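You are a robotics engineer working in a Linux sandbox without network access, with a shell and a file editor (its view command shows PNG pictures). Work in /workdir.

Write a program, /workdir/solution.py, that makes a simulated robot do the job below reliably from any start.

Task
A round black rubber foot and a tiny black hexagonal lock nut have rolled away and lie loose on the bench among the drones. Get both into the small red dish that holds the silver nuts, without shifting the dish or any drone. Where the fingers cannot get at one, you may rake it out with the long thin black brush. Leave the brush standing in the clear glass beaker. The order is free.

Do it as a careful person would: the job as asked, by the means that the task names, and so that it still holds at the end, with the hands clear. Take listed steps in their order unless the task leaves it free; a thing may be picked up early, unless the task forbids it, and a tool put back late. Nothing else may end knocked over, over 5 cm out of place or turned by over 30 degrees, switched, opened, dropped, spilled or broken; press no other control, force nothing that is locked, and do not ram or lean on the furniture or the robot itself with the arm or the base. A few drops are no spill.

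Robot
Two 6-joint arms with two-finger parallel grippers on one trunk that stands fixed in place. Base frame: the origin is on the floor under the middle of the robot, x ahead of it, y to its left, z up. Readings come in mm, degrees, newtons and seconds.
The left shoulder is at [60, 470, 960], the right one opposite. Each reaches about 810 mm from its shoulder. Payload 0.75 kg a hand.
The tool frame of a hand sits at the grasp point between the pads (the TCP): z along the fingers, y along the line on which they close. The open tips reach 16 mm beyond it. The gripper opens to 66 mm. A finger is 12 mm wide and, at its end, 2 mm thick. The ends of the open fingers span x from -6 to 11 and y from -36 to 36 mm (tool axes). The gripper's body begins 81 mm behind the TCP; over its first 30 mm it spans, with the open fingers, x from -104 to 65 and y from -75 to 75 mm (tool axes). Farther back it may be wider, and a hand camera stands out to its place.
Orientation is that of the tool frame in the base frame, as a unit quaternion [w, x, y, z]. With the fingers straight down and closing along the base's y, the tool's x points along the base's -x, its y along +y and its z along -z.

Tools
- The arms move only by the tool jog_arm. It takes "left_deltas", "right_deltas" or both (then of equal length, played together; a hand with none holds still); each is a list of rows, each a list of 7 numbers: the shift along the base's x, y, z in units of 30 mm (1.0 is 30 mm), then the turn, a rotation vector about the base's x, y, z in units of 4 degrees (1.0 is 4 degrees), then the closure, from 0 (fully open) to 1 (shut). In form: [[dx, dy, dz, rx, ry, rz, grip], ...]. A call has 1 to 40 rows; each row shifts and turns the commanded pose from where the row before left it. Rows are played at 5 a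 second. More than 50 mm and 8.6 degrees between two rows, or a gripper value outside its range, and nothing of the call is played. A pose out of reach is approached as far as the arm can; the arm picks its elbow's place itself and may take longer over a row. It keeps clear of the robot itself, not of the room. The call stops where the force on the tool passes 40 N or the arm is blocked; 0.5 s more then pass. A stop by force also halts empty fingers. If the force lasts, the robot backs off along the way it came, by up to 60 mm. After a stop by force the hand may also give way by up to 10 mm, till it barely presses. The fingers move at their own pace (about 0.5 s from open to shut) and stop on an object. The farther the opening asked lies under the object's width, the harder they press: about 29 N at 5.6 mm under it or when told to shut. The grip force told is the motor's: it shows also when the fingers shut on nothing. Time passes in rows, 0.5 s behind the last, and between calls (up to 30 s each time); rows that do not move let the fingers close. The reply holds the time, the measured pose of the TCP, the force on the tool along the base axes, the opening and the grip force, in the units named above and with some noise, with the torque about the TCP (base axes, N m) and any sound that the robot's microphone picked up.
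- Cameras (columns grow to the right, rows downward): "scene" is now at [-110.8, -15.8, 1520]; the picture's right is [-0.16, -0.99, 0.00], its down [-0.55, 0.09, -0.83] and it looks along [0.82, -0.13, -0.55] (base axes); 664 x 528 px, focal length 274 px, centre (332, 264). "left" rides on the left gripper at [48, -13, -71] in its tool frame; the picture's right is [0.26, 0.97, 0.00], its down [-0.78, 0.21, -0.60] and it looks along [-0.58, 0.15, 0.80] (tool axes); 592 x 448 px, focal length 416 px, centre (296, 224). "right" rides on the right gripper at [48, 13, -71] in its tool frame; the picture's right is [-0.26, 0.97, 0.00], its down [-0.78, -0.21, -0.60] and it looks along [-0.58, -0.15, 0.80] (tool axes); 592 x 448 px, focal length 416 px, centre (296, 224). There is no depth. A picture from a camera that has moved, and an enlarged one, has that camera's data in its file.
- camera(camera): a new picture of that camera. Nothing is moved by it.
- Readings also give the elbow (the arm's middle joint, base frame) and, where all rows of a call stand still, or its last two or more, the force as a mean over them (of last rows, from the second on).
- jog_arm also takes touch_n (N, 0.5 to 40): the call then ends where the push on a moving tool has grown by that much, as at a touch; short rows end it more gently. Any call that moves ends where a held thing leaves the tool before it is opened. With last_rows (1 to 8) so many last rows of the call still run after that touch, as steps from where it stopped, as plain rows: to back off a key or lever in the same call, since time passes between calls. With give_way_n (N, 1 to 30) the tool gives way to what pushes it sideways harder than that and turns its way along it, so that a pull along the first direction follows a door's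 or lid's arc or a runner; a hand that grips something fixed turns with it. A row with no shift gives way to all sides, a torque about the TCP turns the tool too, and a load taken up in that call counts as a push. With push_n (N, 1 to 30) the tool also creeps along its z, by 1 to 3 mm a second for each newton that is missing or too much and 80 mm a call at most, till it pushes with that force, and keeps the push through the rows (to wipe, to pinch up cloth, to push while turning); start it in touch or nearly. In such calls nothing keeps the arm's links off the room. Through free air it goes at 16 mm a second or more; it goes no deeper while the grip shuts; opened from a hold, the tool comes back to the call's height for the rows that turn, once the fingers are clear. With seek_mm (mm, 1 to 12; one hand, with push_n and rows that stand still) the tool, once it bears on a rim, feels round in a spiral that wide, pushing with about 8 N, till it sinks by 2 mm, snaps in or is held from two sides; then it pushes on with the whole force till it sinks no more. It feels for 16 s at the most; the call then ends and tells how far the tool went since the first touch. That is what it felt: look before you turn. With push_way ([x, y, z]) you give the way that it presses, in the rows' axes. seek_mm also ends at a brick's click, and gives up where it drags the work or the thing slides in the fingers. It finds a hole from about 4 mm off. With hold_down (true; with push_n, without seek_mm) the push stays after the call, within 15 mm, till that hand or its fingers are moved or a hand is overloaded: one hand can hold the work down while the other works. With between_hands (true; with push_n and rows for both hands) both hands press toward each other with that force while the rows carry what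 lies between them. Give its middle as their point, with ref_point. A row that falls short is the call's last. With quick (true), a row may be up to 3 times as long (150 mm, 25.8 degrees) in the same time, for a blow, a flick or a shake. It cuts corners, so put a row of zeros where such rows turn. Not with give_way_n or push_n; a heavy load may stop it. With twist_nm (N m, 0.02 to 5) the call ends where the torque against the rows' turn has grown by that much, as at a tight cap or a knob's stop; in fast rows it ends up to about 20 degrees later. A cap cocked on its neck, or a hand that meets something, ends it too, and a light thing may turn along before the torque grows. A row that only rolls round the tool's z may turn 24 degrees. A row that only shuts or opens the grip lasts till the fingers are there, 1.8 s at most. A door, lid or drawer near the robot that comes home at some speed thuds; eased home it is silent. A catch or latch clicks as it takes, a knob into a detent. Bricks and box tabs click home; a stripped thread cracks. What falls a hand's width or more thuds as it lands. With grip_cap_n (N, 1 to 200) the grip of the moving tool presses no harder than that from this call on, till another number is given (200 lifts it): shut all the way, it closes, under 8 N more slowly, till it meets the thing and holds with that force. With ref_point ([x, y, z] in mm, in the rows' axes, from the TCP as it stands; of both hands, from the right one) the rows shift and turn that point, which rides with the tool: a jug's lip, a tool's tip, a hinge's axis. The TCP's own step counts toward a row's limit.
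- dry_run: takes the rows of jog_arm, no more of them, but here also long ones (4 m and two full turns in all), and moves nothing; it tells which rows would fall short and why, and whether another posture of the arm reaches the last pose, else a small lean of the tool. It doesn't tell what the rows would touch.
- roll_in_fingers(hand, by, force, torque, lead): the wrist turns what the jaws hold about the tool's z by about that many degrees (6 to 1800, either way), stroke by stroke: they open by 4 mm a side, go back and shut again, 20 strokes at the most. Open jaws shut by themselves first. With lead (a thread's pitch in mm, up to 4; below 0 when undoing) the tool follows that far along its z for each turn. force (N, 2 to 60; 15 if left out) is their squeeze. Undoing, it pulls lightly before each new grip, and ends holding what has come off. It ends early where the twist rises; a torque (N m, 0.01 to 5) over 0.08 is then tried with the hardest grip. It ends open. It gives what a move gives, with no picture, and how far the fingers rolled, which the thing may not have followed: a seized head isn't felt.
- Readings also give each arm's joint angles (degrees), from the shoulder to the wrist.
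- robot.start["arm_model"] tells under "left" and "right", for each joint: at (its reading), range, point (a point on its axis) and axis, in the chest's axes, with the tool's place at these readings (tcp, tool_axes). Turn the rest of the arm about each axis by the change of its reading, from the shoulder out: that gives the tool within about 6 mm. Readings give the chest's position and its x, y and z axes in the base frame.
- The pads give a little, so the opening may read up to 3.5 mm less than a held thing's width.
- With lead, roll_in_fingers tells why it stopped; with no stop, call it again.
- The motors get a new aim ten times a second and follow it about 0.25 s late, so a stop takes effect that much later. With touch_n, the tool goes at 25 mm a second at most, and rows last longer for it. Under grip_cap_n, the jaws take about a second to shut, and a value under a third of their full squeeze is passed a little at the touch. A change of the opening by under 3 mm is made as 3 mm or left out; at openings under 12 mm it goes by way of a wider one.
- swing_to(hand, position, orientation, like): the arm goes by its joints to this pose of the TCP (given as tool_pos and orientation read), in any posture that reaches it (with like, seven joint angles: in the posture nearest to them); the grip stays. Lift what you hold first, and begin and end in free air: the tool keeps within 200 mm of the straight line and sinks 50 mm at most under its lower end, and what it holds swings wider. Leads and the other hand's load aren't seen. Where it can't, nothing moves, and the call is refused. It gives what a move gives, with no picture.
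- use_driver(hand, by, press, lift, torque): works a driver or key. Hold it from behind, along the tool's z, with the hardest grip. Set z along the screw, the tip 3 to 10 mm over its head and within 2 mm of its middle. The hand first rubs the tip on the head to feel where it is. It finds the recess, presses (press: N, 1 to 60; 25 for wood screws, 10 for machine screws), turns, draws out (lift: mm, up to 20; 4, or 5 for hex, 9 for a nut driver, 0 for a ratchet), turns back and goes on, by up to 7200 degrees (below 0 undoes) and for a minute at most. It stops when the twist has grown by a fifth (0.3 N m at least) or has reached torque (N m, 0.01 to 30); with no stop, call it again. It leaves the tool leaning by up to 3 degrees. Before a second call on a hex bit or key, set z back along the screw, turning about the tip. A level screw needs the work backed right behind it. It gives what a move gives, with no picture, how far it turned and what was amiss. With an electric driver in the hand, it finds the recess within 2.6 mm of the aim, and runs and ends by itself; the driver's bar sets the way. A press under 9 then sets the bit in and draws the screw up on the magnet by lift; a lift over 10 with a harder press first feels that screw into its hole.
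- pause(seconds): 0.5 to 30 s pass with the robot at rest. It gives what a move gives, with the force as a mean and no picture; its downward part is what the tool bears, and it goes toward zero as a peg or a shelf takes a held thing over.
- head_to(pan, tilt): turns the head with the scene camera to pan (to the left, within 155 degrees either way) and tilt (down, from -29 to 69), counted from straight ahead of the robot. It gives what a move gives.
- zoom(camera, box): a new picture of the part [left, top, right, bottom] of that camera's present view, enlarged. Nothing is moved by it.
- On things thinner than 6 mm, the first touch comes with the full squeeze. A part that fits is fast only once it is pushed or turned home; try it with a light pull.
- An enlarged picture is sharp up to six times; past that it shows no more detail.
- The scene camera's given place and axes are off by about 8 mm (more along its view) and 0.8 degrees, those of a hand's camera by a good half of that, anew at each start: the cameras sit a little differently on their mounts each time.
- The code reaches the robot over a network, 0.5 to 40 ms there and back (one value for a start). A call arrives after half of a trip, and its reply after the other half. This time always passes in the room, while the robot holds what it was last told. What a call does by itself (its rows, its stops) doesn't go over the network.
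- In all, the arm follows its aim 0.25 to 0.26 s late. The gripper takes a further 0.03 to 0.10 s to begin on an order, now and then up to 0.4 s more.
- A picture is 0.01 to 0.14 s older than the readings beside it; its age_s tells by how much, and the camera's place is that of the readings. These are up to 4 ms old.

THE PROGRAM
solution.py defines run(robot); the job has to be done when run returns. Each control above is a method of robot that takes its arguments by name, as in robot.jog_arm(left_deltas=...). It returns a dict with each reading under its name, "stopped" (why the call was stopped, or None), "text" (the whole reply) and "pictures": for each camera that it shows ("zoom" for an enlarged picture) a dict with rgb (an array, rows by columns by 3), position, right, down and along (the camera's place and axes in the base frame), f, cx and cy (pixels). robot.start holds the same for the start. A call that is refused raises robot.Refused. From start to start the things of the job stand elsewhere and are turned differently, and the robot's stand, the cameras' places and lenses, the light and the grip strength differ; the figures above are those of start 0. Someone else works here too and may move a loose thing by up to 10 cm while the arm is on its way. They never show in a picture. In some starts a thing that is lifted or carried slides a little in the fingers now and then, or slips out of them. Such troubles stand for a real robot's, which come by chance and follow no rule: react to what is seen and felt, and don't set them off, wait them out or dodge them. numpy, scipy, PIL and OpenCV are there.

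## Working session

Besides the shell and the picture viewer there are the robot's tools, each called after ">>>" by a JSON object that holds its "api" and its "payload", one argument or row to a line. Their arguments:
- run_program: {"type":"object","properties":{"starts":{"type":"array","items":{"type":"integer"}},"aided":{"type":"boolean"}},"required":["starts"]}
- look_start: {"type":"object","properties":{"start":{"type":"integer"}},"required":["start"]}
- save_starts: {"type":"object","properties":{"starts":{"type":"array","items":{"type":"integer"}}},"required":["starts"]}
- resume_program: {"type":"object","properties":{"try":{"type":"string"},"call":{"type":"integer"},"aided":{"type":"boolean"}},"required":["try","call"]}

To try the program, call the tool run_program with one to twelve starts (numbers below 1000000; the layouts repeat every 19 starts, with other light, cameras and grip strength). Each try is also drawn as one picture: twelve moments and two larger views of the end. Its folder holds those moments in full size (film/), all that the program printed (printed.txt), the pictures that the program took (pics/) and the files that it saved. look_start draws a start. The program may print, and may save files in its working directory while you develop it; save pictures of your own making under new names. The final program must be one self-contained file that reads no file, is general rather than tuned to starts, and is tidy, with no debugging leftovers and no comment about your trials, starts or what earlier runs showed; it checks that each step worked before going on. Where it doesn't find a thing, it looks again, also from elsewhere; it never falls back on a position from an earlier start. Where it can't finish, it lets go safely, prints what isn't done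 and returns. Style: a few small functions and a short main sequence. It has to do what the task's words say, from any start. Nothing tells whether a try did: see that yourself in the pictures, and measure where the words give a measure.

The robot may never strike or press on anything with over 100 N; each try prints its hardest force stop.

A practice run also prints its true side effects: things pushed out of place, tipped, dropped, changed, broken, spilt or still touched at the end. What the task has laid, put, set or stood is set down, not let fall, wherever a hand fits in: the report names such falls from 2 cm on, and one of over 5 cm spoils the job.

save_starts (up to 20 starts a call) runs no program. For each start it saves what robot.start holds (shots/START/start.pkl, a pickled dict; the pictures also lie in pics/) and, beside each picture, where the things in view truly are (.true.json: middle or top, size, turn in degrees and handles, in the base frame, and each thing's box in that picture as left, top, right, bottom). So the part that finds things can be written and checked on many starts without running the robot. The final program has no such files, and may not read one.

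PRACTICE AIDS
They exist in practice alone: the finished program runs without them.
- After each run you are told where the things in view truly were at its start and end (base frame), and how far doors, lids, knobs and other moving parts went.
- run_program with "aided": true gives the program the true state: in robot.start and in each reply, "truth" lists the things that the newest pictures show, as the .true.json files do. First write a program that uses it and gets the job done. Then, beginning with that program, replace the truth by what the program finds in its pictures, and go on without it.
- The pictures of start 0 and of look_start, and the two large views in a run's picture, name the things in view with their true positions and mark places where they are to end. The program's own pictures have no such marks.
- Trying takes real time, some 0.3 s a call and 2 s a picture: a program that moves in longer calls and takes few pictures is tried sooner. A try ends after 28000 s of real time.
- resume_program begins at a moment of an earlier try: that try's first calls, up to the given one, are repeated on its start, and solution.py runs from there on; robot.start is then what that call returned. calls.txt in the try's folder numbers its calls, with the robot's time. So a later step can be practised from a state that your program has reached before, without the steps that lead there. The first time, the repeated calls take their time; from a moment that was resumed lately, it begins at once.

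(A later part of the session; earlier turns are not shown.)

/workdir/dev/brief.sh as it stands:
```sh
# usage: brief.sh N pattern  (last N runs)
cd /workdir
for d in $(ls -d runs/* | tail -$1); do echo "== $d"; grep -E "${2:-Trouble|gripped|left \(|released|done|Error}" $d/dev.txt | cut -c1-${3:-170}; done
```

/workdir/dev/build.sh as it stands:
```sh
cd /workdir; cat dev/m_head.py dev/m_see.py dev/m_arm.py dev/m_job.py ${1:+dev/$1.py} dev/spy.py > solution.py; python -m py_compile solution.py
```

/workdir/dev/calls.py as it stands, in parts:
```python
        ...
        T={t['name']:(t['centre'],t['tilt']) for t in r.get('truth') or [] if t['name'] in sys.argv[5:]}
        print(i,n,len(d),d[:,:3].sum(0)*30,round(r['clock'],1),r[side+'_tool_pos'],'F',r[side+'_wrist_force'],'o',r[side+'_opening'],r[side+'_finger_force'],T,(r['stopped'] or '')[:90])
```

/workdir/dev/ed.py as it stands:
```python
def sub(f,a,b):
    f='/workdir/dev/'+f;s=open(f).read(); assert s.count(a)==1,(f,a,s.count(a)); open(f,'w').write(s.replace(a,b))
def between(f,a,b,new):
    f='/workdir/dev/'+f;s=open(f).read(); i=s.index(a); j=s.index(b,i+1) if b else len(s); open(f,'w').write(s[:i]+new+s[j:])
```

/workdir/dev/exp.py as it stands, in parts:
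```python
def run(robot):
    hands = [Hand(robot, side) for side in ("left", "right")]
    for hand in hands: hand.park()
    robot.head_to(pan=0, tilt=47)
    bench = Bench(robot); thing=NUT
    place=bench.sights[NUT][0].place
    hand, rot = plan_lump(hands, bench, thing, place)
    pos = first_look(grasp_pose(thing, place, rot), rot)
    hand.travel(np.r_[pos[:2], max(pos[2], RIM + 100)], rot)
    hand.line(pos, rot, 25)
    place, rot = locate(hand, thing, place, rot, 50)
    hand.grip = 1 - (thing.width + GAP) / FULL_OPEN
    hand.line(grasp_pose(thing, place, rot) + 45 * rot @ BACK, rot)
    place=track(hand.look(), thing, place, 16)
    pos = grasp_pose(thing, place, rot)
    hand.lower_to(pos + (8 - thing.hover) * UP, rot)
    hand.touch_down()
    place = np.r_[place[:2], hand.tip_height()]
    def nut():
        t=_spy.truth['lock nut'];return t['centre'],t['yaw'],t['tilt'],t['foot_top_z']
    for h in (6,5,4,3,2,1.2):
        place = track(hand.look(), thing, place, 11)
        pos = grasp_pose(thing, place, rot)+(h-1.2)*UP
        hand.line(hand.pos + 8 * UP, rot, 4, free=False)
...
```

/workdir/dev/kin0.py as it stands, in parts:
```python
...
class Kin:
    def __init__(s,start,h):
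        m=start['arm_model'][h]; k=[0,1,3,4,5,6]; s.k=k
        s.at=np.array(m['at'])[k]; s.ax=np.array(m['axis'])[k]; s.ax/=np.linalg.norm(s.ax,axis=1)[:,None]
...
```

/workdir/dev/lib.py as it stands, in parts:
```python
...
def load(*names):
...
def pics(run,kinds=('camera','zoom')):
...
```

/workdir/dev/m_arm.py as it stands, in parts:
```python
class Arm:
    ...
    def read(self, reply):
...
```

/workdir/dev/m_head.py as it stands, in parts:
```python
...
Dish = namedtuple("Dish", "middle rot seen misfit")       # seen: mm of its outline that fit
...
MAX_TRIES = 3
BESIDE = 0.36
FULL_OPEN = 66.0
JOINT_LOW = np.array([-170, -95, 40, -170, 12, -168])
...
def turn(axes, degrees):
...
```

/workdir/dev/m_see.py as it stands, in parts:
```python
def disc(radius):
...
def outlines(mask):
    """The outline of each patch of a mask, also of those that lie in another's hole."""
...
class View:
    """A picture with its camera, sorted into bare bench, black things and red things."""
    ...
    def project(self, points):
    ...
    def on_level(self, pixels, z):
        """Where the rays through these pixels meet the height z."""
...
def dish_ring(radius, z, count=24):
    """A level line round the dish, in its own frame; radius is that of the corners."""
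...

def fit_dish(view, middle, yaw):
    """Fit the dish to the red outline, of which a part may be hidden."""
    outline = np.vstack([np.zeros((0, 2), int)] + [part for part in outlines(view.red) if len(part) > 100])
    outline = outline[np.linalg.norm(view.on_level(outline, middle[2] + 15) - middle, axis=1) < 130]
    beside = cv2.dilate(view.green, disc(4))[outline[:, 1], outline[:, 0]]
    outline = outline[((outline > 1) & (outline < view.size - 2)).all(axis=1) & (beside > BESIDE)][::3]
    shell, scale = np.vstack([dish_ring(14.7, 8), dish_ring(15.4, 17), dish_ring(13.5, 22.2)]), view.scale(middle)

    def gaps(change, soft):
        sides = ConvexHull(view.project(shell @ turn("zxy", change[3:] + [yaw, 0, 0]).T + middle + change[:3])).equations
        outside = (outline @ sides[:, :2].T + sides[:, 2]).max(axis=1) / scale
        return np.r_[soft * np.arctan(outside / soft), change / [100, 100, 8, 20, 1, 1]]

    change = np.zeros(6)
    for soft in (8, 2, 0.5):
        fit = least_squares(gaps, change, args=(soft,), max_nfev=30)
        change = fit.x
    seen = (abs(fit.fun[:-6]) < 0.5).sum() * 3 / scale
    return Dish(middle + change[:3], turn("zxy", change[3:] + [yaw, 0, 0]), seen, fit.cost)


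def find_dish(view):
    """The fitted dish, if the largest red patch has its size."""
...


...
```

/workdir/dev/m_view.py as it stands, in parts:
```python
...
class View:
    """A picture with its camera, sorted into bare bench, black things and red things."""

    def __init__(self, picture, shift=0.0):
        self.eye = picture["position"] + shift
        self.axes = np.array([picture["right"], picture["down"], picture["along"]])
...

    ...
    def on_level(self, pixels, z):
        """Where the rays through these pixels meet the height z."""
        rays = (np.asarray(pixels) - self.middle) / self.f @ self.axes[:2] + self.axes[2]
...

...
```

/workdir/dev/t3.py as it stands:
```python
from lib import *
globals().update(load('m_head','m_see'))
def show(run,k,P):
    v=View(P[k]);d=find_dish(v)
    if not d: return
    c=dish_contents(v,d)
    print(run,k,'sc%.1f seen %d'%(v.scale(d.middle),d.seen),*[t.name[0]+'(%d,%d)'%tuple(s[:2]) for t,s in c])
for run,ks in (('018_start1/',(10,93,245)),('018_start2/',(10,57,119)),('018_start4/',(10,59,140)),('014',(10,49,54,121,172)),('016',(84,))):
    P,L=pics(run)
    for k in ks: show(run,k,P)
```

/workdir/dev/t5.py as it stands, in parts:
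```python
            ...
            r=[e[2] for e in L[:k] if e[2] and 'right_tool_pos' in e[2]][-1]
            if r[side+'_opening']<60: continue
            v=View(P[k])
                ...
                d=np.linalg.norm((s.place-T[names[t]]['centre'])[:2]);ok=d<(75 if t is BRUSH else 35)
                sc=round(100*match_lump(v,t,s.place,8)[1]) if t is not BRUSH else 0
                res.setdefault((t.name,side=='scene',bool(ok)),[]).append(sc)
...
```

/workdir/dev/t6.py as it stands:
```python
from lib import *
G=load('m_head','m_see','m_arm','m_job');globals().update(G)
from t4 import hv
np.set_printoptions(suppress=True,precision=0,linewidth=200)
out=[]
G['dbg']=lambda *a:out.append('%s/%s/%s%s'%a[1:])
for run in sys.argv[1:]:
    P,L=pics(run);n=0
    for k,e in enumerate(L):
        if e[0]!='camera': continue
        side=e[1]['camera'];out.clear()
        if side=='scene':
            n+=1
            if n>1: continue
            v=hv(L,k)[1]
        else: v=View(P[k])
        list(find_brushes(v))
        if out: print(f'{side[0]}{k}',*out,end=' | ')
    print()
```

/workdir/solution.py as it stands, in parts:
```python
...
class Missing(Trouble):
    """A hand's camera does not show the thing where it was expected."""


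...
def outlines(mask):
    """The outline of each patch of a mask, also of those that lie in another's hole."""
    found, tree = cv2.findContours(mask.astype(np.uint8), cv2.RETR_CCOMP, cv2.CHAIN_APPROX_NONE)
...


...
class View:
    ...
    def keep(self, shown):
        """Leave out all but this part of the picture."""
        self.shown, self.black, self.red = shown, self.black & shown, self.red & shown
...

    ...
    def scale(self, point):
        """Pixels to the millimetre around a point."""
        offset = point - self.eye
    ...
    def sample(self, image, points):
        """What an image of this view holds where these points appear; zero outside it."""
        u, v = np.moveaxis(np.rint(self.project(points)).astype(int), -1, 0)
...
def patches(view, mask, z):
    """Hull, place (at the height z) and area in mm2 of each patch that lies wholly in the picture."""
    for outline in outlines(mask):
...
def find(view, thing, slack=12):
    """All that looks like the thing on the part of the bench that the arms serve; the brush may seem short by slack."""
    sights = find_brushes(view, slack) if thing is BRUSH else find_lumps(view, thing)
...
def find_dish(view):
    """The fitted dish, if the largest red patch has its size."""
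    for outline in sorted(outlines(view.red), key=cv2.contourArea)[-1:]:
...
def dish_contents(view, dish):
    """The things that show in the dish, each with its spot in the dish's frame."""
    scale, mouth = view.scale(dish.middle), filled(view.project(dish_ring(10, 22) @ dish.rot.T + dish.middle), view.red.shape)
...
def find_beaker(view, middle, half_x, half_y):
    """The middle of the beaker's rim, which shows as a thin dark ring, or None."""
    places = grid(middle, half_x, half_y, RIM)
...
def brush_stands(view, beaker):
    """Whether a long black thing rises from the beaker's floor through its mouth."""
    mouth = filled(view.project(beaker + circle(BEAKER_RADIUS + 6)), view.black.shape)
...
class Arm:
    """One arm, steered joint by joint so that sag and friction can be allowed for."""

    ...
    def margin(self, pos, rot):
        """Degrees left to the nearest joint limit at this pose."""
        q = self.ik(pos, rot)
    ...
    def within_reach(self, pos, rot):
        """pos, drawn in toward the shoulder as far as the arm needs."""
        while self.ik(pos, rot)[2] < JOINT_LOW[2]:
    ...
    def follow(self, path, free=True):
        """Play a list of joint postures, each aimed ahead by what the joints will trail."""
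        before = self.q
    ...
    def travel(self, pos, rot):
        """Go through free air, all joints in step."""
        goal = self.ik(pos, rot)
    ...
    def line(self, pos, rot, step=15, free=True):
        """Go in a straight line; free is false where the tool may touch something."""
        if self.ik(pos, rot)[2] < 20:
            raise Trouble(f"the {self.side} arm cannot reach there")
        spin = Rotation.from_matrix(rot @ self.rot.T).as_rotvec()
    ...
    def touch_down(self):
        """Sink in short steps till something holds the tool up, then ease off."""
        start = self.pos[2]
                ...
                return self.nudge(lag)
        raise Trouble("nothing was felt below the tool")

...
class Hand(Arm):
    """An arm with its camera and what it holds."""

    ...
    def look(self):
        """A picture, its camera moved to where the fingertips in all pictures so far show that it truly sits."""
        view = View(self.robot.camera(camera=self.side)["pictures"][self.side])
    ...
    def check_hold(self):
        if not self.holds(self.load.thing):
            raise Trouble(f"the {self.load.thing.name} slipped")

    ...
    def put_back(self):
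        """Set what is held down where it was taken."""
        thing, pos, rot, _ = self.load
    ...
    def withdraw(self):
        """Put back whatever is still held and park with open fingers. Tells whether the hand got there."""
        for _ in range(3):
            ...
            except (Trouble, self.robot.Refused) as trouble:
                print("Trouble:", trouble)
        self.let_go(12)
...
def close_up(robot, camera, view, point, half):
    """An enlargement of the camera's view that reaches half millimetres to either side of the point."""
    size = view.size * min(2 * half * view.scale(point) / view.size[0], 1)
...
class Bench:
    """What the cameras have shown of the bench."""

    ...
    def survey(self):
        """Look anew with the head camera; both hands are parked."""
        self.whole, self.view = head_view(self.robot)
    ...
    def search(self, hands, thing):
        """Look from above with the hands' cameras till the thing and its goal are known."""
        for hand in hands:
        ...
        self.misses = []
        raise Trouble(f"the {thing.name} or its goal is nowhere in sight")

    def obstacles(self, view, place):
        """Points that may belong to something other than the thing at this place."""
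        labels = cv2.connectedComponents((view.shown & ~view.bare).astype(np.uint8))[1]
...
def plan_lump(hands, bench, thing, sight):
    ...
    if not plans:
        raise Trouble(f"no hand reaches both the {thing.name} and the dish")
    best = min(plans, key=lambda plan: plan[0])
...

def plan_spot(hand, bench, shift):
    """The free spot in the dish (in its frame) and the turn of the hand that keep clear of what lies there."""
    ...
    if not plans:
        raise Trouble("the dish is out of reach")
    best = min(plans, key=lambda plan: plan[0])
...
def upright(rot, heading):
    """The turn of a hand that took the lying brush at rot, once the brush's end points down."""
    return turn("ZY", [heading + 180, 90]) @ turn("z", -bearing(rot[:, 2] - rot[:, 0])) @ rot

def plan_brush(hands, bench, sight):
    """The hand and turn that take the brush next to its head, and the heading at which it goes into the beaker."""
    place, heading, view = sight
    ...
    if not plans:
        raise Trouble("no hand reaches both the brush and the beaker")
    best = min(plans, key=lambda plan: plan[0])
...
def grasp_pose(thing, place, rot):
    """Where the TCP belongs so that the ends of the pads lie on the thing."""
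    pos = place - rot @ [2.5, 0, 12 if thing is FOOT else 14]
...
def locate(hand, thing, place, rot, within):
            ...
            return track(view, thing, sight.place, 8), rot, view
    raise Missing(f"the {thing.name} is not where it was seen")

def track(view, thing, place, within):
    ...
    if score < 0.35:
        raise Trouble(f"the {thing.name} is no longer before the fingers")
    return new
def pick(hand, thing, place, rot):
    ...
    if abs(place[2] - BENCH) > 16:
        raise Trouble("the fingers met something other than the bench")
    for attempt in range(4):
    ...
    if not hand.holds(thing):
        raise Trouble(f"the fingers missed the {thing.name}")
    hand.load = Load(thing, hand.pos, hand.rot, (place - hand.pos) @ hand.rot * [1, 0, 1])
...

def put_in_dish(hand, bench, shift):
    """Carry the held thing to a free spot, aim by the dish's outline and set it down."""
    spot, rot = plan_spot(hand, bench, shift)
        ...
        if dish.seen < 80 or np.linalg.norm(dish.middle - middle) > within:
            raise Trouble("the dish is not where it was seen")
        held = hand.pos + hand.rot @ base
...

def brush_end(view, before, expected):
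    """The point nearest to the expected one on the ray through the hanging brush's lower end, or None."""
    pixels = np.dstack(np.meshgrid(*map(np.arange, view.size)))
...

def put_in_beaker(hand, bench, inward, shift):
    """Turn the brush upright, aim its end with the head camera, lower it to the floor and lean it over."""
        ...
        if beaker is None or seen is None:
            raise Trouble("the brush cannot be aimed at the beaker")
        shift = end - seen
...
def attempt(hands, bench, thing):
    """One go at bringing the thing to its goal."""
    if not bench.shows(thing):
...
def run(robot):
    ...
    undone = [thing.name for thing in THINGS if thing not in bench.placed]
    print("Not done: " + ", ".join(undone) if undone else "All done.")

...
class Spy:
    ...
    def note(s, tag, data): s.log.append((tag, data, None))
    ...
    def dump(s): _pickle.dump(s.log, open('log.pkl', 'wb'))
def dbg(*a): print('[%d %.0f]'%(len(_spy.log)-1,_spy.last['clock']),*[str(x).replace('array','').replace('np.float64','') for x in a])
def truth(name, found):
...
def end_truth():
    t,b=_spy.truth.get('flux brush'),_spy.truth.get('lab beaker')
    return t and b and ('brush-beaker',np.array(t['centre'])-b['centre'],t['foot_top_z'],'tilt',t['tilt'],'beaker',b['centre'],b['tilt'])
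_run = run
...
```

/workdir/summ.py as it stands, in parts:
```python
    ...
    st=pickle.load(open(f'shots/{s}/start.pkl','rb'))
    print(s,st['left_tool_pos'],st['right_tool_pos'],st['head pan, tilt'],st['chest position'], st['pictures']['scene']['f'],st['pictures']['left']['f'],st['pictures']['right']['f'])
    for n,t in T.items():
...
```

View /tmp/a.png

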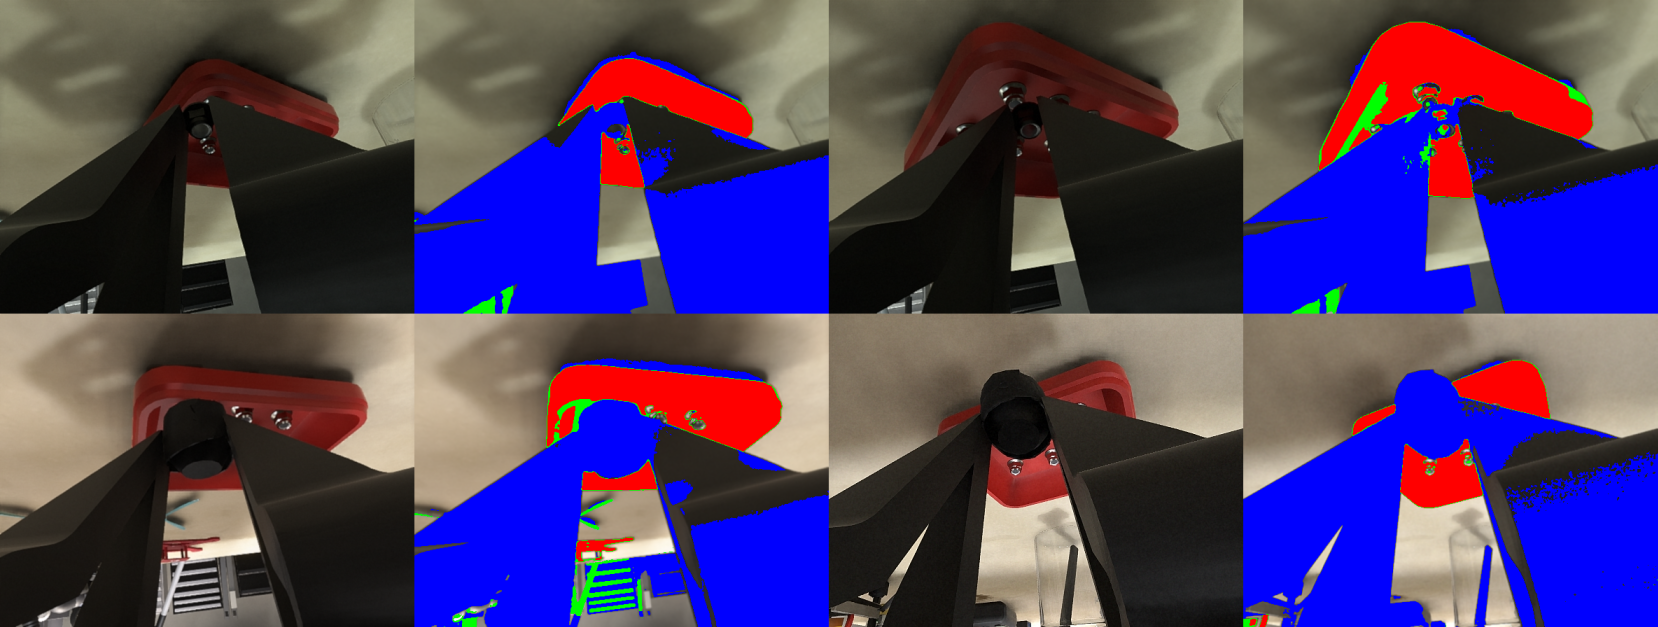

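```bash
cd /workdir/dev; cat > /tmp/e.py <<'E'
import sys;sys.path.insert(0,'/workdir/dev')
from ed import *
between('m_see.py','def fit_dish(','def find_dish(','''def fit_dish(view, middle, yaw):
    """Fit the dish to the red outline, of which a part may be hidden: that lies inside the fit and counts for little."""
    shell, scale = np.vstack([dish_ring(14.7, 8), dish_ring(15.4, 17), dish_ring(13.5, 22.2)]), view.scale(middle)
    outline = np.vstack([np.zeros((0, 2), int)] + outlines(cv2.morphologyEx(np.uint8(view.red), cv2.MORPH_OPEN, disc(2 * scale))))
    near = np.linalg.norm(view.on_level(outline, middle[2] + 15) - middle, axis=1) < 110
    outline = outline[near & ((outline > 1) & (outline < view.size - 2)).all(axis=1)][::3]

    def gaps(change, give):
        sides = ConvexHull(view.project(shell @ turn("zxy", change[3:] + [yaw, 0, 0]).T + middle + change[:3])).equations
        outside = (outline @ sides[:, :2].T + sides[:, 2]).max(axis=1) / scale
        soft = np.where(outside > 0, *give)
        return np.r_[soft * np.arctan(outside / soft), change / [100, 100, 8, 20, 1, 1]]

    change = np.zeros(6)
    for give in GIVE:
        fit = least_squares(gaps, change, args=(give,), max_nfev=30)
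        change = fit.x
    seen = (abs(fit.fun[:-6]) < 0.5).sum() * 3 / scale
    return Dish(middle + change[:3], turn("zxy", change[3:] + [yaw, 0, 0]), seen, fit.cost)


''')
sub('m_head.py','BESIDE = 0.36\n','GIVE = (20, 2), (4, 0.7), (0.5, 0.5)\n')
E
python /tmp/e.py
cat > t7.py <<'E'
# dish fits while holding, from disturbed starts
from lib import *
G=load('m_head','m_see','m_arm','m_job');globals().update(G)
import re,glob
np.set_printoptions(suppress=True,precision=1,linewidth=200)
rng=np.random.default_rng(0)
data=[]
for run in sys.argv[1:]:
    P,L=pics(run);txt=open(glob.glob(f'/workdir/runs/{run}dev.txt')[0]).read()
    for m in list(re.finditer(r'\[(\d+) \d+\] dish (.*)',txt))[:6]:
        k=int(m[1]);T={q['name']:q for e in L[:k+1] for q in (e[2] or {}).get('truth') or []};d=T['nut dish']
        v=View(P[k]);side=L[k][1]['camera'];r=[e[2] for e in L[:k] if e[2] and 'right_tool_pos' in e[2]][-1]
        mt=[x for x in re.findall(r'\[(\d+) \d+\] mount .*\[(.*)\]',txt) if int(x[0])<k][-1][1]
        v.eye=r[side+'_tool_pos']+Rotation.from_quat(r[side+'_orientation'],scalar_first=True).as_matrix()@np.array(mt.split(),float)
        data.append((run,k,v,np.array([*d['centre'][:2],901.]),d['yaw']))
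offs=[(rng.uniform(-1,1,3)*[16,16,8],rng.uniform(-7,7)) for _ in range(4)]
for G['GIVE'] in eval(open('/tmp/opts').read()):
    bad=[];seen=[]
    for run,k,v,mid,yaw in data:
        fs=[fit_dish(v,mid+o,yaw+a) for o,a in offs];best=max(fs,key=lambda f:f.seen)
        e=[np.linalg.norm(f.middle-best.middle) for f in fs];seen.append(round(best.seen))
        if max(e)>3 or np.linalg.norm(best.middle-mid)>13: bad.append(f'{run[4:]}{k} {best.middle-mid} {np.array(e)} {[round(f.seen) for f in fs]}')
    print(G['GIVE'],len(data),'bad',len(bad),sorted(seen)[:8]);print(*bad,sep='\n')
E
echo "[((20,2),(4,0.7),(0.5,0.5)),((20,1),(4,0.5),(0.5,0.5)),((20,0.5),(1,0.5))]" > /tmp/opts
time python t7.py 018_start1/ 018_start2/ 019_start4/ 019_start5/ 019_start7/ 020_start8/ 020_start9/ 020_start10/ 020_start11/ 020_start12/ 2>&1 | cut -c1-150
```

```text
((20, 2), (4, 0.7), (0.5, 0.5)) 42 bad 3 [130, 140, 142, 149, 160, 167, 168, 173]
start1/71 [ 0.7 -7.5  0.8] [7.2 0.  1.1 0.3] [124, 130, 125, 120]
start8/48 [-5.4  8.3  7.3] [6.9 0.  0.1 0.1] [138, 175, 167, 168]
start12/306 [ 3.1  2.9 14.3] [3.4 0.  0.  2.5] [117, 175, 174, 108]
((20, 1), (4, 0.5), (0.5, 0.5)) 42 bad 4 [130, 140, 142, 149, 160, 165, 167, 168]
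start1/71 [ 0.7 -7.5  0.8] [7.2 0.  1.1 0.3] [124, 130, 125, 120]
start1/73 [ 1.2 -6.7 -3.2] [2.  0.  3.3 0.3] [160, 168, 160, 151]
start8/48 [-5.4  8.3  7.3] [6.9 0.  0.1 0.1] [138, 175, 167, 168]
start12/306 [ 3.1  2.9 14.3] [3.4 0.  0.  2.5] [117, 175, 174, 108]
((20, 0.5), (1, 0.5)) 42 bad 3 [130, 137, 143, 146, 164, 166, 167, 172]
start1/71 [ 0.7 -7.5  0.7] [ 6.9  0.   0.8 10.9] [124, 130, 125, 73]
start1/73 [ 0.7 -6.8 -1.8] [3.3 0.  1.9 1. ] [160, 166, 159, 150]
start12/306 [ 3.   2.9 14.3] [2.8 0.  0.  0.9] [113, 175, 174, 114]
real	0m21.118s
user	0m19.942s
sys	0m0.930s
```

```bash
cd /workdir; ls shots | wc -l; python - <<'E'
import json,glob
for s in range(19):
    T={}
    for f in glob.glob(f'shots/{s}/pics/*.true.json'):
        d=json.load(open(f))
        for t in (d if isinstance(d,list) else d.get('things',[])): T[t['name']]=t
    if s==0: print({n:(t['centre'],t.get('size')) for n,t in T.items()})
    print(s,*[f"{n[:5]}{[int(x) for x in T[n]['centre'][:2]]}" for n in ('lock nut','rubber foot','nut dish','flux brush','lab beaker') if n in T], T.get('flux brush',{}).get('yaw'))
E
```

```text
39
{'rubber foot': ([480.0, -165.0, 911.0], [25.0, 25.0, 23.0]), 'nut dish': ([513.0, -24.0, 911.0], [102.0, 92.0, 22.0]), 'lock nut': ([410.0, -263.0, 904.0], [11.0, 10.0, 8.0]), 'flux brush': ([397.0, 102.0, 906.0], [164.0, 14.0, 26.0]), 'lab beaker': ([582.0, 111.0, 947.0], [75.0, 71.0, 95.0]), 'propeller nut': ([441.0, -225.0, 938.0], [11.0, 10.0, 8.0]), 'long-range drone motor': ([441.0, -225.0, 920.0], None), 'spare nut': ([544.0, -12.0, 906.0], [11.0, 10.0, 8.0]), 'screw-on propeller': ([373.0, -475.0, 1000.0], [109.0, 113.0, 8.0]), 'cargo drone motor': ([379.0, -486.0, 987.0], None), 'long-range drone': ([535.0, -355.0, 945.0], [279.0, 269.0, 89.0])}
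0 lock [410, -263] rubbe[480, -165] nut d[513, -24] flux [397, 102] lab b[582, 111] -90.0
1 lock [410, -313] rubbe[453, -201] nut d[494, -38] flux [397, 52] lab b[624, 220] -90.0
2 lock [360, -313] rubbe[389, -117] nut d[480, -120] flux [347, 52] lab b[434, 258] -90.0
3 rubbe[320, 4] nut d[449, 69] flux [347, 152] lab b[434, 396] -90.0
4 lock [360, -313] rubbe[360, -198] nut d[449, -89] flux [347, 52] lab b[544, 247] -90.0
5 lock [410, -213] rubbe[383, -51] nut d[494, 27] flux [397, 152] lab b[604, 274] -90.0
6 rubbe[481, -56] nut d[436, 61] flux [347, 102] lab b[517, 209] -90.0
7 rubbe[377, -143] nut d[516, -59] flux [397, 52] lab b[606, 271] -90.0
8 lock [410, -263] rubbe[462, -156] nut d[506, -3] flux [397, 102] lab b[480, 129] -90.0
9 lock [410, -263] rubbe[402, -163] nut d[505, 6] flux [397, 102] lab b[578, 279] -90.0
10 lock [410, -263] rubbe[411, -87] nut d[519, -6] flux [397, 102] lab b[549, 254] -90.0
11 lock [460, -313] rubbe[487, -222] nut d[558, -79] flux [447, 52] lab b[614, 229] -90.0
12 lock [360, -313] rubbe[335, -207] nut d[444, -12] flux [347, 52] lab b[442, 179] -90.0
13 rubbe[326, -104] nut d[460, 38] flux [347, 152] lab b[512, 404] -90.0
14 lock [360, -313] rubbe[375, -159] nut d[462, -17] flux [347, 52] lab b[419, 290] -90.0
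15 lock [360, -263] rubbe[372, -36] nut d[480, -70] flux [347, 102] lab b[556, 158] -90.0
16 rubbe[404, 45] nut d[480, -20] flux [347, 152] lab b[419, 135] -90.0
17 rubbe[324, -52] nut d[447, 22] flux [347, 102] lab b[398, 318] -90.0
18 rubbe[363, -22] nut d[390, 81] flux [297, 202] lab b[418, 295] -90.0
```

```bash
cd /workdir/dev; mkdir -p old1; cp m_*.py spy.py old1/
cat > m_head.py <<'E'
"""Put the rubber foot and the lock nut into the red dish and stand the brush in the beaker.

The head camera finds the things, a hand's camera steers the last of the way, and the fingers feel for the bench.
After every go the head camera checks what is done. Lengths are in mm and angles in degrees.
"""
from collections import namedtuple
from itertools import product

import cv2
import numpy as np
from scipy.optimize import least_squares
from scipy.spatial import ConvexHull, KDTree
from scipy.spatial.transform import Rotation

# area: of the outline; likeness: the least match of the outline; hover: of the fingertips over the bench in a grip;
# lift: for carrying; rings: radius and height of level cuts through the thing
Thing = namedtuple("Thing", "name width height area likeness hover lift rings")
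Dish = namedtuple("Dish", "middle rot seen misfit")         # seen: the length of outline that fits
Sight = namedtuple("Sight", "place heading view")
Load = namedtuple("Load", "thing pos rot base")             # the pose of the pick; the thing's base in the tool frame

NUT = Thing("lock nut", 11, 8, 77, 0.45, 1.2, 62, ((5, 0), (5.1, 0.9), (4.1, 5.2), (3, 7.7)))
FOOT = Thing("rubber foot", 25, 23, 570, 0.6, 9, 55, ((9, 0), (11.6, 4), (11.8, 17.3), (5.8, 21.8)))
BRUSH = Thing("brush", 9, 12, None, None, 1.2, 205, None)
SPARE = NUT._replace(name="silver nut")
THINGS = NUT, FOOT, BRUSH
BENCH, RIM = 900.0, 995.0                                   # heights of the bench top and of the beaker's rim
BEAKER_RADIUS = 35
DISH_CORE = np.array([36.3, 31.7, 0])                       # from the dish's middle to that of a rounded corner
NECK, HANDLE = 21, 130                                      # from the brush's head to the grip and to its end
TRIES, ROUNDS = 3, 2

UP = np.array([0.0, 0.0, 1.0])
BACK = np.array([0.3, 0.0, -1.0])                           # way out from a thing that keeps it in sight, tool frame
FULL_OPEN = 66.0
GAP = 20                                                    # how much wider than a thing the fingers open
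JOINT_LOW = np.array([-170, -95, 40, -170, 12, -168])
JOINT_HIGH = np.array([170, 66, 165, 170, 122, 168])
FRICTION = np.array([0.13, 1.0, 0.42, 0.1, 0.25, 0.15])     # how far a moving joint trails
SAG = np.array([0, -1.15, -0.25, 0, -0.05, 0])              # how far the weight pulls it off
FINGER_SIDES = (([7, 4.9, 16], [14, 8.9, -6], [0.4, 0.4, 0.6]),     # a fingertip's outline: from, to, outward
                ([7, 0, 16], [-1.8, 0, 16], [0, -0.8, 0.3]),
                ([-1.8, 0, 16], [-8.4, 1.8, -6], [0, -0.9, 0]))


class Trouble(Exception):
    """A step did not work; the caller looks again and retries."""


class Missing(Trouble):
    """A hand's camera does not show the thing where it was expected."""


# ---------------------------------------------------------------- shapes


def turn(axes, degrees):
    return Rotation.from_euler(axes, degrees, degrees=True).as_matrix()


def bearing(vector):
    return np.degrees(np.arctan2(vector[1], vector[0]))


def tool_rot(heading, tilt):
    """Fingers down, then tilted toward heading; the camera rides on the side behind them."""
    return turn("ZY", [heading, 180 - tilt])


def heading_of(rot):
    return bearing(rot[:, 2] - rot[:, 0])


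def circle(radius, count=36):
    angles = np.linspace(0, 2 * np.pi, count, endpoint=False)
    return radius * np.c_[np.cos(angles), np.sin(angles), np.zeros(count)]


def grid(middle, half_x, half_y, z, step=1.0):
    x, y = np.meshgrid(np.arange(-half_x, half_x + step, step), np.arange(-half_y, half_y + step, step))
    return np.dstack([x + middle[0], y + middle[1], np.full(x.shape, z)])


def dish_ring(radius, z):
    """The corners of a level line round the dish, in its own frame."""
    ring = circle(1, 24) @ turn("z", 7.5)
    return ring * radius + np.sign(ring) * DISH_CORE + z * UP


def dish_wall():
    """Points in the dish's wall, in its own frame."""
    plan = grid([0, 0], 52, 48, 0, 2).reshape(-1, 3)
    out = np.linalg.norm(np.maximum(abs(plan) - DISH_CORE, 0), axis=1)
    return np.vstack([plan[(out > 9) & (out < 15.5)] + up * UP for up in (2, 8, 15, 22)])


def finger_edges(opening):
    """Points just inside and just outside the outline of both fingertips, in the tool frame."""
    edge = np.array([np.vstack([np.linspace(start, end, 14) + way * np.array(out) for start, end, out in FINGER_SIDES])
                     for way in (-1, 1)])
    return np.hstack([(edge + [0, opening / 2, 0]) * [1, side, 1] for side in (-1, 1)])


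def finger_points(opening):
    """Points on the fingers, in the tool frame."""
    return np.array([(2.5 + x * (4.5 + 0.35 * up), side * (opening / 2 + 2 + 0.2 * up), 16 - up)
                     for up, x, side in product((0, 4, 8, 14, 20, 30, 45, 65), (-1, 0, 1), (-1, 1))])


def hand_points(opening):
    """Points on the fingers and under the gripper's body and camera, in the tool frame."""
    body, camera = grid([-20, 0], 85, 76.5, -81, 17), grid([65, 0], 0, 76.5, -111, 17)
    return np.vstack([finger_points(opening), body.reshape(-1, 3), camera.reshape(-1, 3)])
E
cat > m_see.py <<'E'


# ---------------------------------------------------------------- seeing


def disc(radius):
    return cv2.getStructuringElement(cv2.MORPH_ELLIPSE, (2 * int(radius) + 1,) * 2)


def outlines(mask):
    """The outline of each patch of a mask, also of those that lie in another's hole."""
    found, tree = cv2.findContours(np.uint8(mask), cv2.RETR_CCOMP, cv2.CHAIN_APPROX_NONE)
    return [points[:, 0] for i, points in enumerate(found) if tree[0, i, 3] < 0 and len(points) > 12]


def distance_to(mask):
    return cv2.distanceTransform(np.uint8(~mask), cv2.DIST_L2, 3)


class View:
    """A picture with its camera, sorted into bare bench, black things and red things."""

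    def __init__(self, picture):
        self.eye = np.array(picture["position"], float)
        self.axes = np.array([picture["right"], picture["down"], picture["along"]])
        self.f, self.middle = picture["f"], np.array([picture["cx"], picture["cy"]]) - 0.5
        self.rgb = cv2.GaussianBlur(picture["rgb"].astype(np.float32), (0, 0), 0.9) + 2
        self.size = np.array(self.rgb.shape[1::-1])
        self.shown = np.ones(self.rgb.shape[:2], bool)
        r, g, b = self.rgb.transpose(2, 0, 1)
        beige = (g > 70) & (g > 0.8 * r) & (b > 0.55 * r) & (b < 0.98 * r)
        r, g, b = (self.rgb / (np.median(self.rgb[beige], axis=0) if beige.any() else 150)).transpose(2, 0, 1)
        coarse = cv2.resize(g, None, fx=0.125, fy=0.125, interpolation=cv2.INTER_AREA)
        light = cv2.blur(cv2.morphologyEx(coarse, cv2.MORPH_CLOSE, disc(14)), (5, 5))
        shade = g / np.maximum(cv2.resize(light, tuple(self.size)), 0.55)
        tone = shade * (1 - 1.6 * np.clip(b / r - 1.05, 0, 0.22))
        coloured = (r > 1.25 * g + 0.03) | (g > 1.25 * r + 0.03)
        self.ridge = cv2.morphologyEx(shade, cv2.MORPH_BLACKHAT, disc(3))       # thin dark lines
        self.red = r > 1.55 * g + 0.04
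        self.black = (tone < 0.36) & ~coloured
        self.bare = (tone >= 0.36) & ~coloured & ((b < 1.25 * r + 0.02) | (self.rgb[..., 0] > 235))

    def keep(self, shown):
        """Leave out all but this part of the picture."""
        self.shown, self.black, self.red = shown, self.black & shown, self.red & shown
        return self

    def project(self, points):
        local = (points - self.eye) @ self.axes.T
        return local[..., :2] / np.maximum(local[..., 2:], 1) * self.f + self.middle

    def hull(self, points):
        """The outline in the picture of a body with these points."""
        return cv2.convexHull(self.project(points).astype(np.float32))[:, 0]

    def filled(self, outline):
        return cv2.fillPoly(np.zeros(self.shown.shape, np.uint8), [np.rint(outline).astype(np.int32)], 1) > 0

    def rays(self, pixels):
        rays = (pixels - self.middle) / self.f @ self.axes[:2] + self.axes[2]
        return rays / np.linalg.norm(rays, axis=-1, keepdims=True)

    def on_level(self, pixels, z):
        """Where the rays through these pixels meet the height z."""
        rays = self.rays(pixels)
        return self.eye + rays * (z - self.eye[2]) / np.minimum(rays[..., 2:], -0.01)

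    def slid(self, point, z):
        """The point, moved along its ray to the height z."""
        return self.on_level(self.project(point), z)

    def scale(self, point):
        """Pixels to the millimetre around a point."""
        offset = point - self.eye
        return self.f * np.sqrt(np.linalg.norm(offset) / (offset @ self.axes[2]) ** 3)

    def sample(self, image, points):
        """What an image of this view holds where these points appear; zero outside it."""
        u, v = np.moveaxis(np.rint(self.project(points)).astype(int), -1, 0)
        inside = (u >= 0) & (v >= 0) & (u < self.size[0]) & (v < self.size[1])
        return image[v * inside, u * inside] * inside


def head_view(robot):
    """The head camera's picture, and the bench top in it enlarged in three parts that are set side by side."""
    whole = View(robot.camera(camera="scene")["pictures"]["scene"])
    top, (width, height) = whole.project(np.array([730, 0, RIM]))[1], whole.size * 5 / 16
    parts = [robot.zoom(camera="scene", box=[left, top, left + width, top + height])["pictures"]["zoom"]
             for left in whole.size[0] / 2 + width * np.array([-1.5, -0.5, 0.5])]
    view = View(dict(parts[0], rgb=np.hstack([part["rgb"] for part in parts])))
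    labels = cv2.connectedComponents(np.uint8(view.bare), connectivity=4)[1]
    bench = labels == np.bincount(labels[labels > 0], minlength=2)[1:].argmax() + 1
    return whole, view.keep(np.maximum.accumulate(bench[::-1])[::-1])


def close_up(robot, camera, view, point, half):
    """An enlargement of the camera's view that reaches half millimetres to either side of the point."""
    size = view.size * min(2 * half * view.scale(point) / view.size[0], 1)
    corner = np.clip(view.project(point) - size / 2, 0, view.size - size)
    near = View(robot.zoom(camera=camera, box=np.r_[corner, corner + size].round(2).tolist())["pictures"]["zoom"])
    near.eye = view.eye
    return near


def patches(view, mask, z):
    """Hull, place (at the height z) and area in mm2 of each patch that lies wholly in the picture."""
    for outline in outlines(mask):
        hull = cv2.convexHull(outline)[:, 0]
        moments = cv2.moments(hull)
        if moments["m00"] > 20 and (hull > 0).all() and (hull < view.size - 1).all():
            place = view.on_level(np.array([moments["m10"], moments["m01"]]) / moments["m00"], z)
            yield hull, place, moments["m00"] / view.scale(place) ** 2


def edge_scores(view, pairs, places):
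    """For each place of a grid, the share of the pairs of points that straddle a dark thing's edge when set there."""
    inner, outer = view.sample(np.log(view.rgb.max(axis=2)), places[:, :, None, None] + pairs).transpose(2, 0, 1, 3)
    return cv2.GaussianBlur(np.clip(2 * (outer - inner), -1, 1).mean(axis=2), (0, 0), 1.0)


def match_lump(view, thing, base, within):
    """Where on the level of base the outline of the nut or the foot fits best, and how well."""
    hull = view.hull(np.vstack([circle(radius) + base + z * UP for radius, z in thing.rings]))
    hull = np.vstack([hull, hull[:1]])
    way = np.r_[0, np.cumsum(np.linalg.norm(np.diff(hull, axis=0), axis=1))]
    outline = np.transpose([np.interp(np.arange(60) * way[-1] / 60, way, column) for column in hull.T])
    out = (np.roll(outline, -1, axis=0) - np.roll(outline, 1, axis=0))[:, ::-1] * [1, -1]
    middle = base + thing.height / 2 * UP
    out *= view.scale(middle) * (0.3 + thing.width / 35) / np.linalg.norm(out, axis=1, keepdims=True)
    pairs = view.eye + view.rays(np.array([outline - out, outline + out])) * np.linalg.norm(middle - view.eye) - middle
    places = grid(base, within, within, base[2], 0.5)
    scores = np.max([edge_scores(view, pairs * size + middle - base, places) for size in (0.92, 1, 1.08)], axis=0)
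    return places.reshape(-1, 3)[scores.argmax()], scores.max()


def find_lumps(view, thing):
    """The black patches of the thing's size and outline that no wire leads to, the likeliest first."""
    found = []
    for hull, place, area in patches(view, ~view.bare, BENCH + 0.45 * thing.height):
        misfit = abs(np.log(area / thing.area))
        short, long = sorted(cv2.minAreaRect(hull)[1])
        if misfit < 0.6 and long < 1.6 * short:
            inside = view.filled(hull)
            away = distance_to(inside) / view.scale(place)
            black, wire = view.black[inside].mean(), view.ridge[(away > 2.5) & (away < 6)].max(initial=0)
            if black > 0.45 and wire < 0.4:
                base, score = match_lump(view, thing, np.r_[place[:2], BENCH], 6)
                if score > thing.likeness:
                    found.append((misfit - black + 4 * wire - score, Sight(base, None, view)))
    return [sight for _, sight in sorted(found, key=lambda pair: pair[0])]


def as_brush(points, slack):
    """If these points of a half-millimetre grid form a handle with a head: where they meet, and the handle's heading."""
    handle = points
    for _ in range(3):
        if len(handle) < 1000:
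            return None
        middle, axis = handle.mean(axis=0), np.linalg.eigh(np.cov(handle.T))[1][:, 2]
        along = (points - middle) @ axis
        slices = ((along - along.min()) / 2).astype(int)
        widths = np.bincount(slices) / 8
        wide = widths > np.median(widths) + 7
        handle = points[~wide[slices] & (widths[slices] > 0.7 * np.median(widths))]
    if 4 < np.median(widths) < 14.5 and 0.02 < wide.mean() < 0.33:
        start = min(along[wide[slices]], key=abs)
        if abs(along - start).max() > HANDLE - slack:
            return np.r_[(middle + start * axis)[:2], BENCH], bearing(-start * axis)
    return None


def find_brushes(view, slack):
    """The long black patches that have the shape of the lying brush."""
    for outline in outlines(view.black):
        rim = view.on_level(outline, BENCH + 6)[:, :2]
        low, high = rim.min(axis=0), rim.max(axis=0)
        if 90 < np.linalg.norm(high - low) < 260:
            places = grid((low + high) / 2, *(high - low) / 2, BENCH + 6, 0.5)
            if found := as_brush(places[view.sample(view.filled(outline), places)], slack):
                yield Sight(*found, view)


def find(view, thing, slack=12):
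    """All that looks like the thing on the part of the bench that the arms serve; the brush may seem short by slack."""
    sights = find_brushes(view, slack) if thing is BRUSH else find_lumps(view, thing)
    return [sight for sight in sights if 200 < sight.place[0] < 700 and abs(sight.place[1]) < 440]


def fit_dish(view, middle, yaw):
    """Fit the dish to the red outline. Where something hides a part, the outline runs inside and counts for little."""
    shell, scale = np.vstack([dish_ring(14.7, 8), dish_ring(15.4, 17), dish_ring(13.5, 22.2)]), view.scale(middle)
    solid = cv2.morphologyEx(np.uint8(view.red), cv2.MORPH_OPEN, disc(2 * scale))
    outline = np.vstack([np.zeros((0, 2), int)] + outlines(solid))
    near = np.linalg.norm(view.on_level(outline, middle[2] + 15) - middle, axis=1) < 110
    outline = outline[near & ((outline > 1) & (outline < view.size - 2)).all(axis=1)][::3]

    def pose(change):
        return middle + change[:3], turn("zxy", change[3:] + [yaw, 0, 0])

    def gaps(change, give_outside, give_inside):
        pos, rot = pose(change)
        sides = ConvexHull(view.project(shell @ rot.T + pos)).equations
        outside = (outline @ sides[:, :2].T + sides[:, 2]).max(axis=1) / scale
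        give = np.where(outside > 0, give_outside, give_inside)
        return np.r_[give * np.arctan(outside / give), change / [100, 100, 8, 20, 1, 1]]

    change = np.zeros(6)
    for give in (20, 2), (4, 0.7), (0.5, 0.5):
        fit = least_squares(gaps, change, args=give, max_nfev=30)
        change = fit.x
    return Dish(*pose(change), (abs(fit.fun[:-6]) < 0.5).sum() * 3 / scale, fit.cost)


def find_dish(view):
    """The fitted dish, if the largest red patch has its size."""
    for outline in sorted(outlines(view.red), key=cv2.contourArea)[-1:]:
        (x, y), sides, yaw = cv2.minAreaRect(view.on_level(outline, BENCH + 15)[:, :2].astype(np.float32))
        if 85 < min(sides) and max(sides) < 140:
            fits = [fit_dish(view, np.array([x, y, BENCH]), yaw + extra) for extra in (0, 90)]
            return min(fits, key=lambda dish: dish.misfit)
    return None


def dish_contents(view, dish):
    """The things that show in the dish, each with its spot in the dish's frame."""
    scale, mouth = view.scale(dish.middle), view.filled(view.hull(dish_ring(10, 22) @ dish.rot.T + dish.middle))
    glow = view.rgb[..., 0] * mouth / np.percentile(view.rgb[mouth, 0], 70)
    dark, dim = mouth & (glow < 0.32), glow < 0.65 * cv2.morphologyEx(glow, cv2.MORPH_CLOSE, disc(7 * scale))
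    rest, spots, contents = mouth & (dark | dim | ~view.red), grid([0, 0], 41, 36, 0).reshape(-1, 3), []
    for thing, mask, needed in (FOOT, rest, 0.8), (NUT, dark, 0.25), (SPARE, rest, 0.6):
        body = np.vstack([circle(radius * part, 12) + (z + 2) * UP for radius, z in thing.rings for part in (0.5, 1)])
        points = (spots[:, None] + body) @ dish.rot.T + dish.middle
        while (cover := view.sample(mask & rest, points).mean(axis=1)).max() > needed:
            contents.append((thing, spots[cover.argmax()]))
            rest = rest & (distance_to(view.filled(view.hull(points[cover.argmax()]))) > scale * thing.width / 10)
    return contents


def find_beaker(view, middle, half_x, half_y):
    """The middle of the beaker's rim, which shows as a thin dark ring, or None."""
    places = grid(middle, half_x, half_y, RIM)
    lines = view.sample(np.clip(view.ridge / 0.1, 0, 1), places).astype(np.float32)
    off = abs(np.linalg.norm(grid([0, 0], 44, 44, 0), axis=2) - BEAKER_RADIUS)
    on, beside = off < 1, (off > 4) & (off < 8)
    score = cv2.filter2D(lines, -1, on / on.sum() - 1.5 * beside / beside.sum(), borderType=cv2.BORDER_CONSTANT)
    return places.reshape(-1, 3)[score.argmax()] if score.max() > 0.22 else None


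def brush_end(view, before, expected):
    """The point nearest to the expected one on the ray through the hanging brush's lower end, or None."""
    pixels = np.dstack(np.meshgrid(*map(np.arange, view.size)))
    new = view.black & ~before.sample(before.black, view.on_level(pixels, RIM))
    rays = view.rays(pixels[cv2.morphologyEx(np.uint8(new), cv2.MORPH_OPEN, disc(2 * view.scale(expected))) > 0])
    points = view.eye + rays * (rays @ (expected - view.eye))[:, None]
    points = points[np.linalg.norm(points - expected, axis=1) < 50]
    return points[np.argsort(points[:, 2])[:40]].mean(axis=0) if len(points) > 100 else None


def brush_stands(view, beaker):
    """Whether a long black thing rises from the beaker's floor through its mouth."""
    mouth = view.filled(view.hull(beaker + circle(BEAKER_RADIUS + 6)))
    for outline in outlines(cv2.morphologyEx(np.uint8(view.black), cv2.MORPH_CLOSE, disc(3))):
        away = np.linalg.norm((view.on_level(outline, BENCH + 8) - beaker)[:, :2], axis=1)
        if away.min() < BEAKER_RADIUS + 15 and away.max() > 80 and mouth[outline[:, 1], outline[:, 0]].any():
            return True
    return False
E
cat > m_arm.py <<'E'


# ---------------------------------------------------------------- moving


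class Arm:
    """One arm, steered joint by joint so that sag and friction can be allowed for."""

    def __init__(self, robot, side):
        self.robot, self.side = robot, side
        model = robot.start["arm_model"][side]
        shoulder, elbow, wrist = np.array(model["point"])[[1, 3, 5]]
        self.shoulder = shoulder + robot.start["chest position"]
        self.upper, self.fore, self.hand = np.linalg.norm(np.diff([shoulder, elbow, wrist, model["tcp"]], axis=0), axis=1)
        bend = np.arccos((elbow - shoulder) @ (wrist - elbow) / self.upper / self.fore)
        self.crook = model["at"][3] - np.degrees(bend)
        self.sag, self.way, self.grip = SAG, np.zeros(6), 0.0
        self.read(robot.start)
        self.aim = self.pos, self.rot

    def fk(self, q):
        fore = turn("ZY", [q[0], q[1] + q[2]])
        rot = fore @ turn("ZYZ", q[3:])
        elbow = self.shoulder + self.upper * turn("ZY", [q[0], q[1] + self.crook])[:, 2]
        return elbow + self.fore * fore[:, 2] + self.hand * rot[:, 2], rot

    def ik(self, pos, rot):
        x, y, z = pos - self.hand * rot[:, 2] - self.shoulder
        cos = (x * x + y * y + z * z - self.upper ** 2 - self.fore ** 2) / (2 * self.upper * self.fore)
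        bend = np.arccos(np.clip(cos, -1, 1))
        rise = np.arctan2(self.fore * np.sin(bend), self.upper + self.fore * np.cos(bend))
        q = np.degrees([np.arctan2(y, x), np.arctan2(np.hypot(x, y), z) - rise, bend]) + [0, -self.crook, self.crook]
        wrist = Rotation.from_matrix(turn("ZY", [q[0], q[1] + q[2]]).T @ rot)
        return np.r_[q, wrist.as_euler("ZYZ", degrees=True)]

    def margin(self, pos, rot):
        """Degrees left to the nearest joint limit at this pose."""
        q = self.ik(pos, rot)
        return min((q - JOINT_LOW).min(), (JOINT_HIGH - q).min())

    def within_reach(self, pos, rot):
        """pos, drawn in toward the shoulder as far as the arm needs."""
        for part in np.linspace(0, 0.5, 51):
            nearer = pos + (self.shoulder - pos) * [part, part, 0]
            if self.ik(nearer, rot)[2] >= JOINT_LOW[2]:
                break
        return nearer

    def read(self, reply):
        self.pos = np.array(reply[self.side + "_tool_pos"])
        self.rot = Rotation.from_quat(reply[self.side + "_orientation"], scalar_first=True).as_matrix()
        self.opening = reply[self.side + "_opening"]
        self.q, self.parked = self.ik(self.pos, self.rot), False

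    def play(self, rows, **options):
        for first in range(0, len(rows), 40):
            reply = self.robot.jog_arm(**{self.side + "_deltas": rows[first:first + 40]}, **options)
            self.read(reply)
            if reply["stopped"]:
                self.aim = self.pos, self.rot
                raise Trouble(reply["stopped"])

    def follow(self, path, free=True):
        """Play a list of joint postures, each aimed ahead by what the joints will trail."""
        before, rows = self.q, []
        for q in path:
            self.way = np.where(abs(q - before) > 0.06, np.sign(q - before), self.way)
            pos, rot = self.fk(q + self.sag + FRICTION * self.way)
            spin = Rotation.from_matrix(rot @ self.aim[1].T).as_rotvec(degrees=True)
            step = np.r_[(pos - self.aim[0]) / 30, spin / 4]
            parts = int(max(np.linalg.norm(step[:3]) / 1.6, np.linalg.norm(step[3:]) / 2.1)) + 1
            rows += [[*(step / parts).tolist(), self.grip]] * parts
            self.aim, before = (pos, rot), q
        self.play(rows + [[0] * 6 + [self.grip]])
        if free:
            self.sag = self.sag + 0.4 * np.clip(path[-1] - self.q, -1, 1)

    def travel(self, pos, rot):
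        """Go through free air, all joints in step."""
        goal = self.ik(pos, rot)
        count = int(max(abs(goal - self.q).max() / 6, np.linalg.norm(pos - self.pos) / 30)) + 2
        self.follow(np.linspace(self.q, goal, count + 1)[1:])

    def line(self, pos, rot, step=15, free=True):
        """Go in a straight line; free is false where the tool may touch something."""
        if self.ik(pos, rot)[2] < 20:
            raise Trouble(f"the {self.side} arm cannot reach there")
        spin = Rotation.from_matrix(rot @ self.rot.T).as_rotvec()
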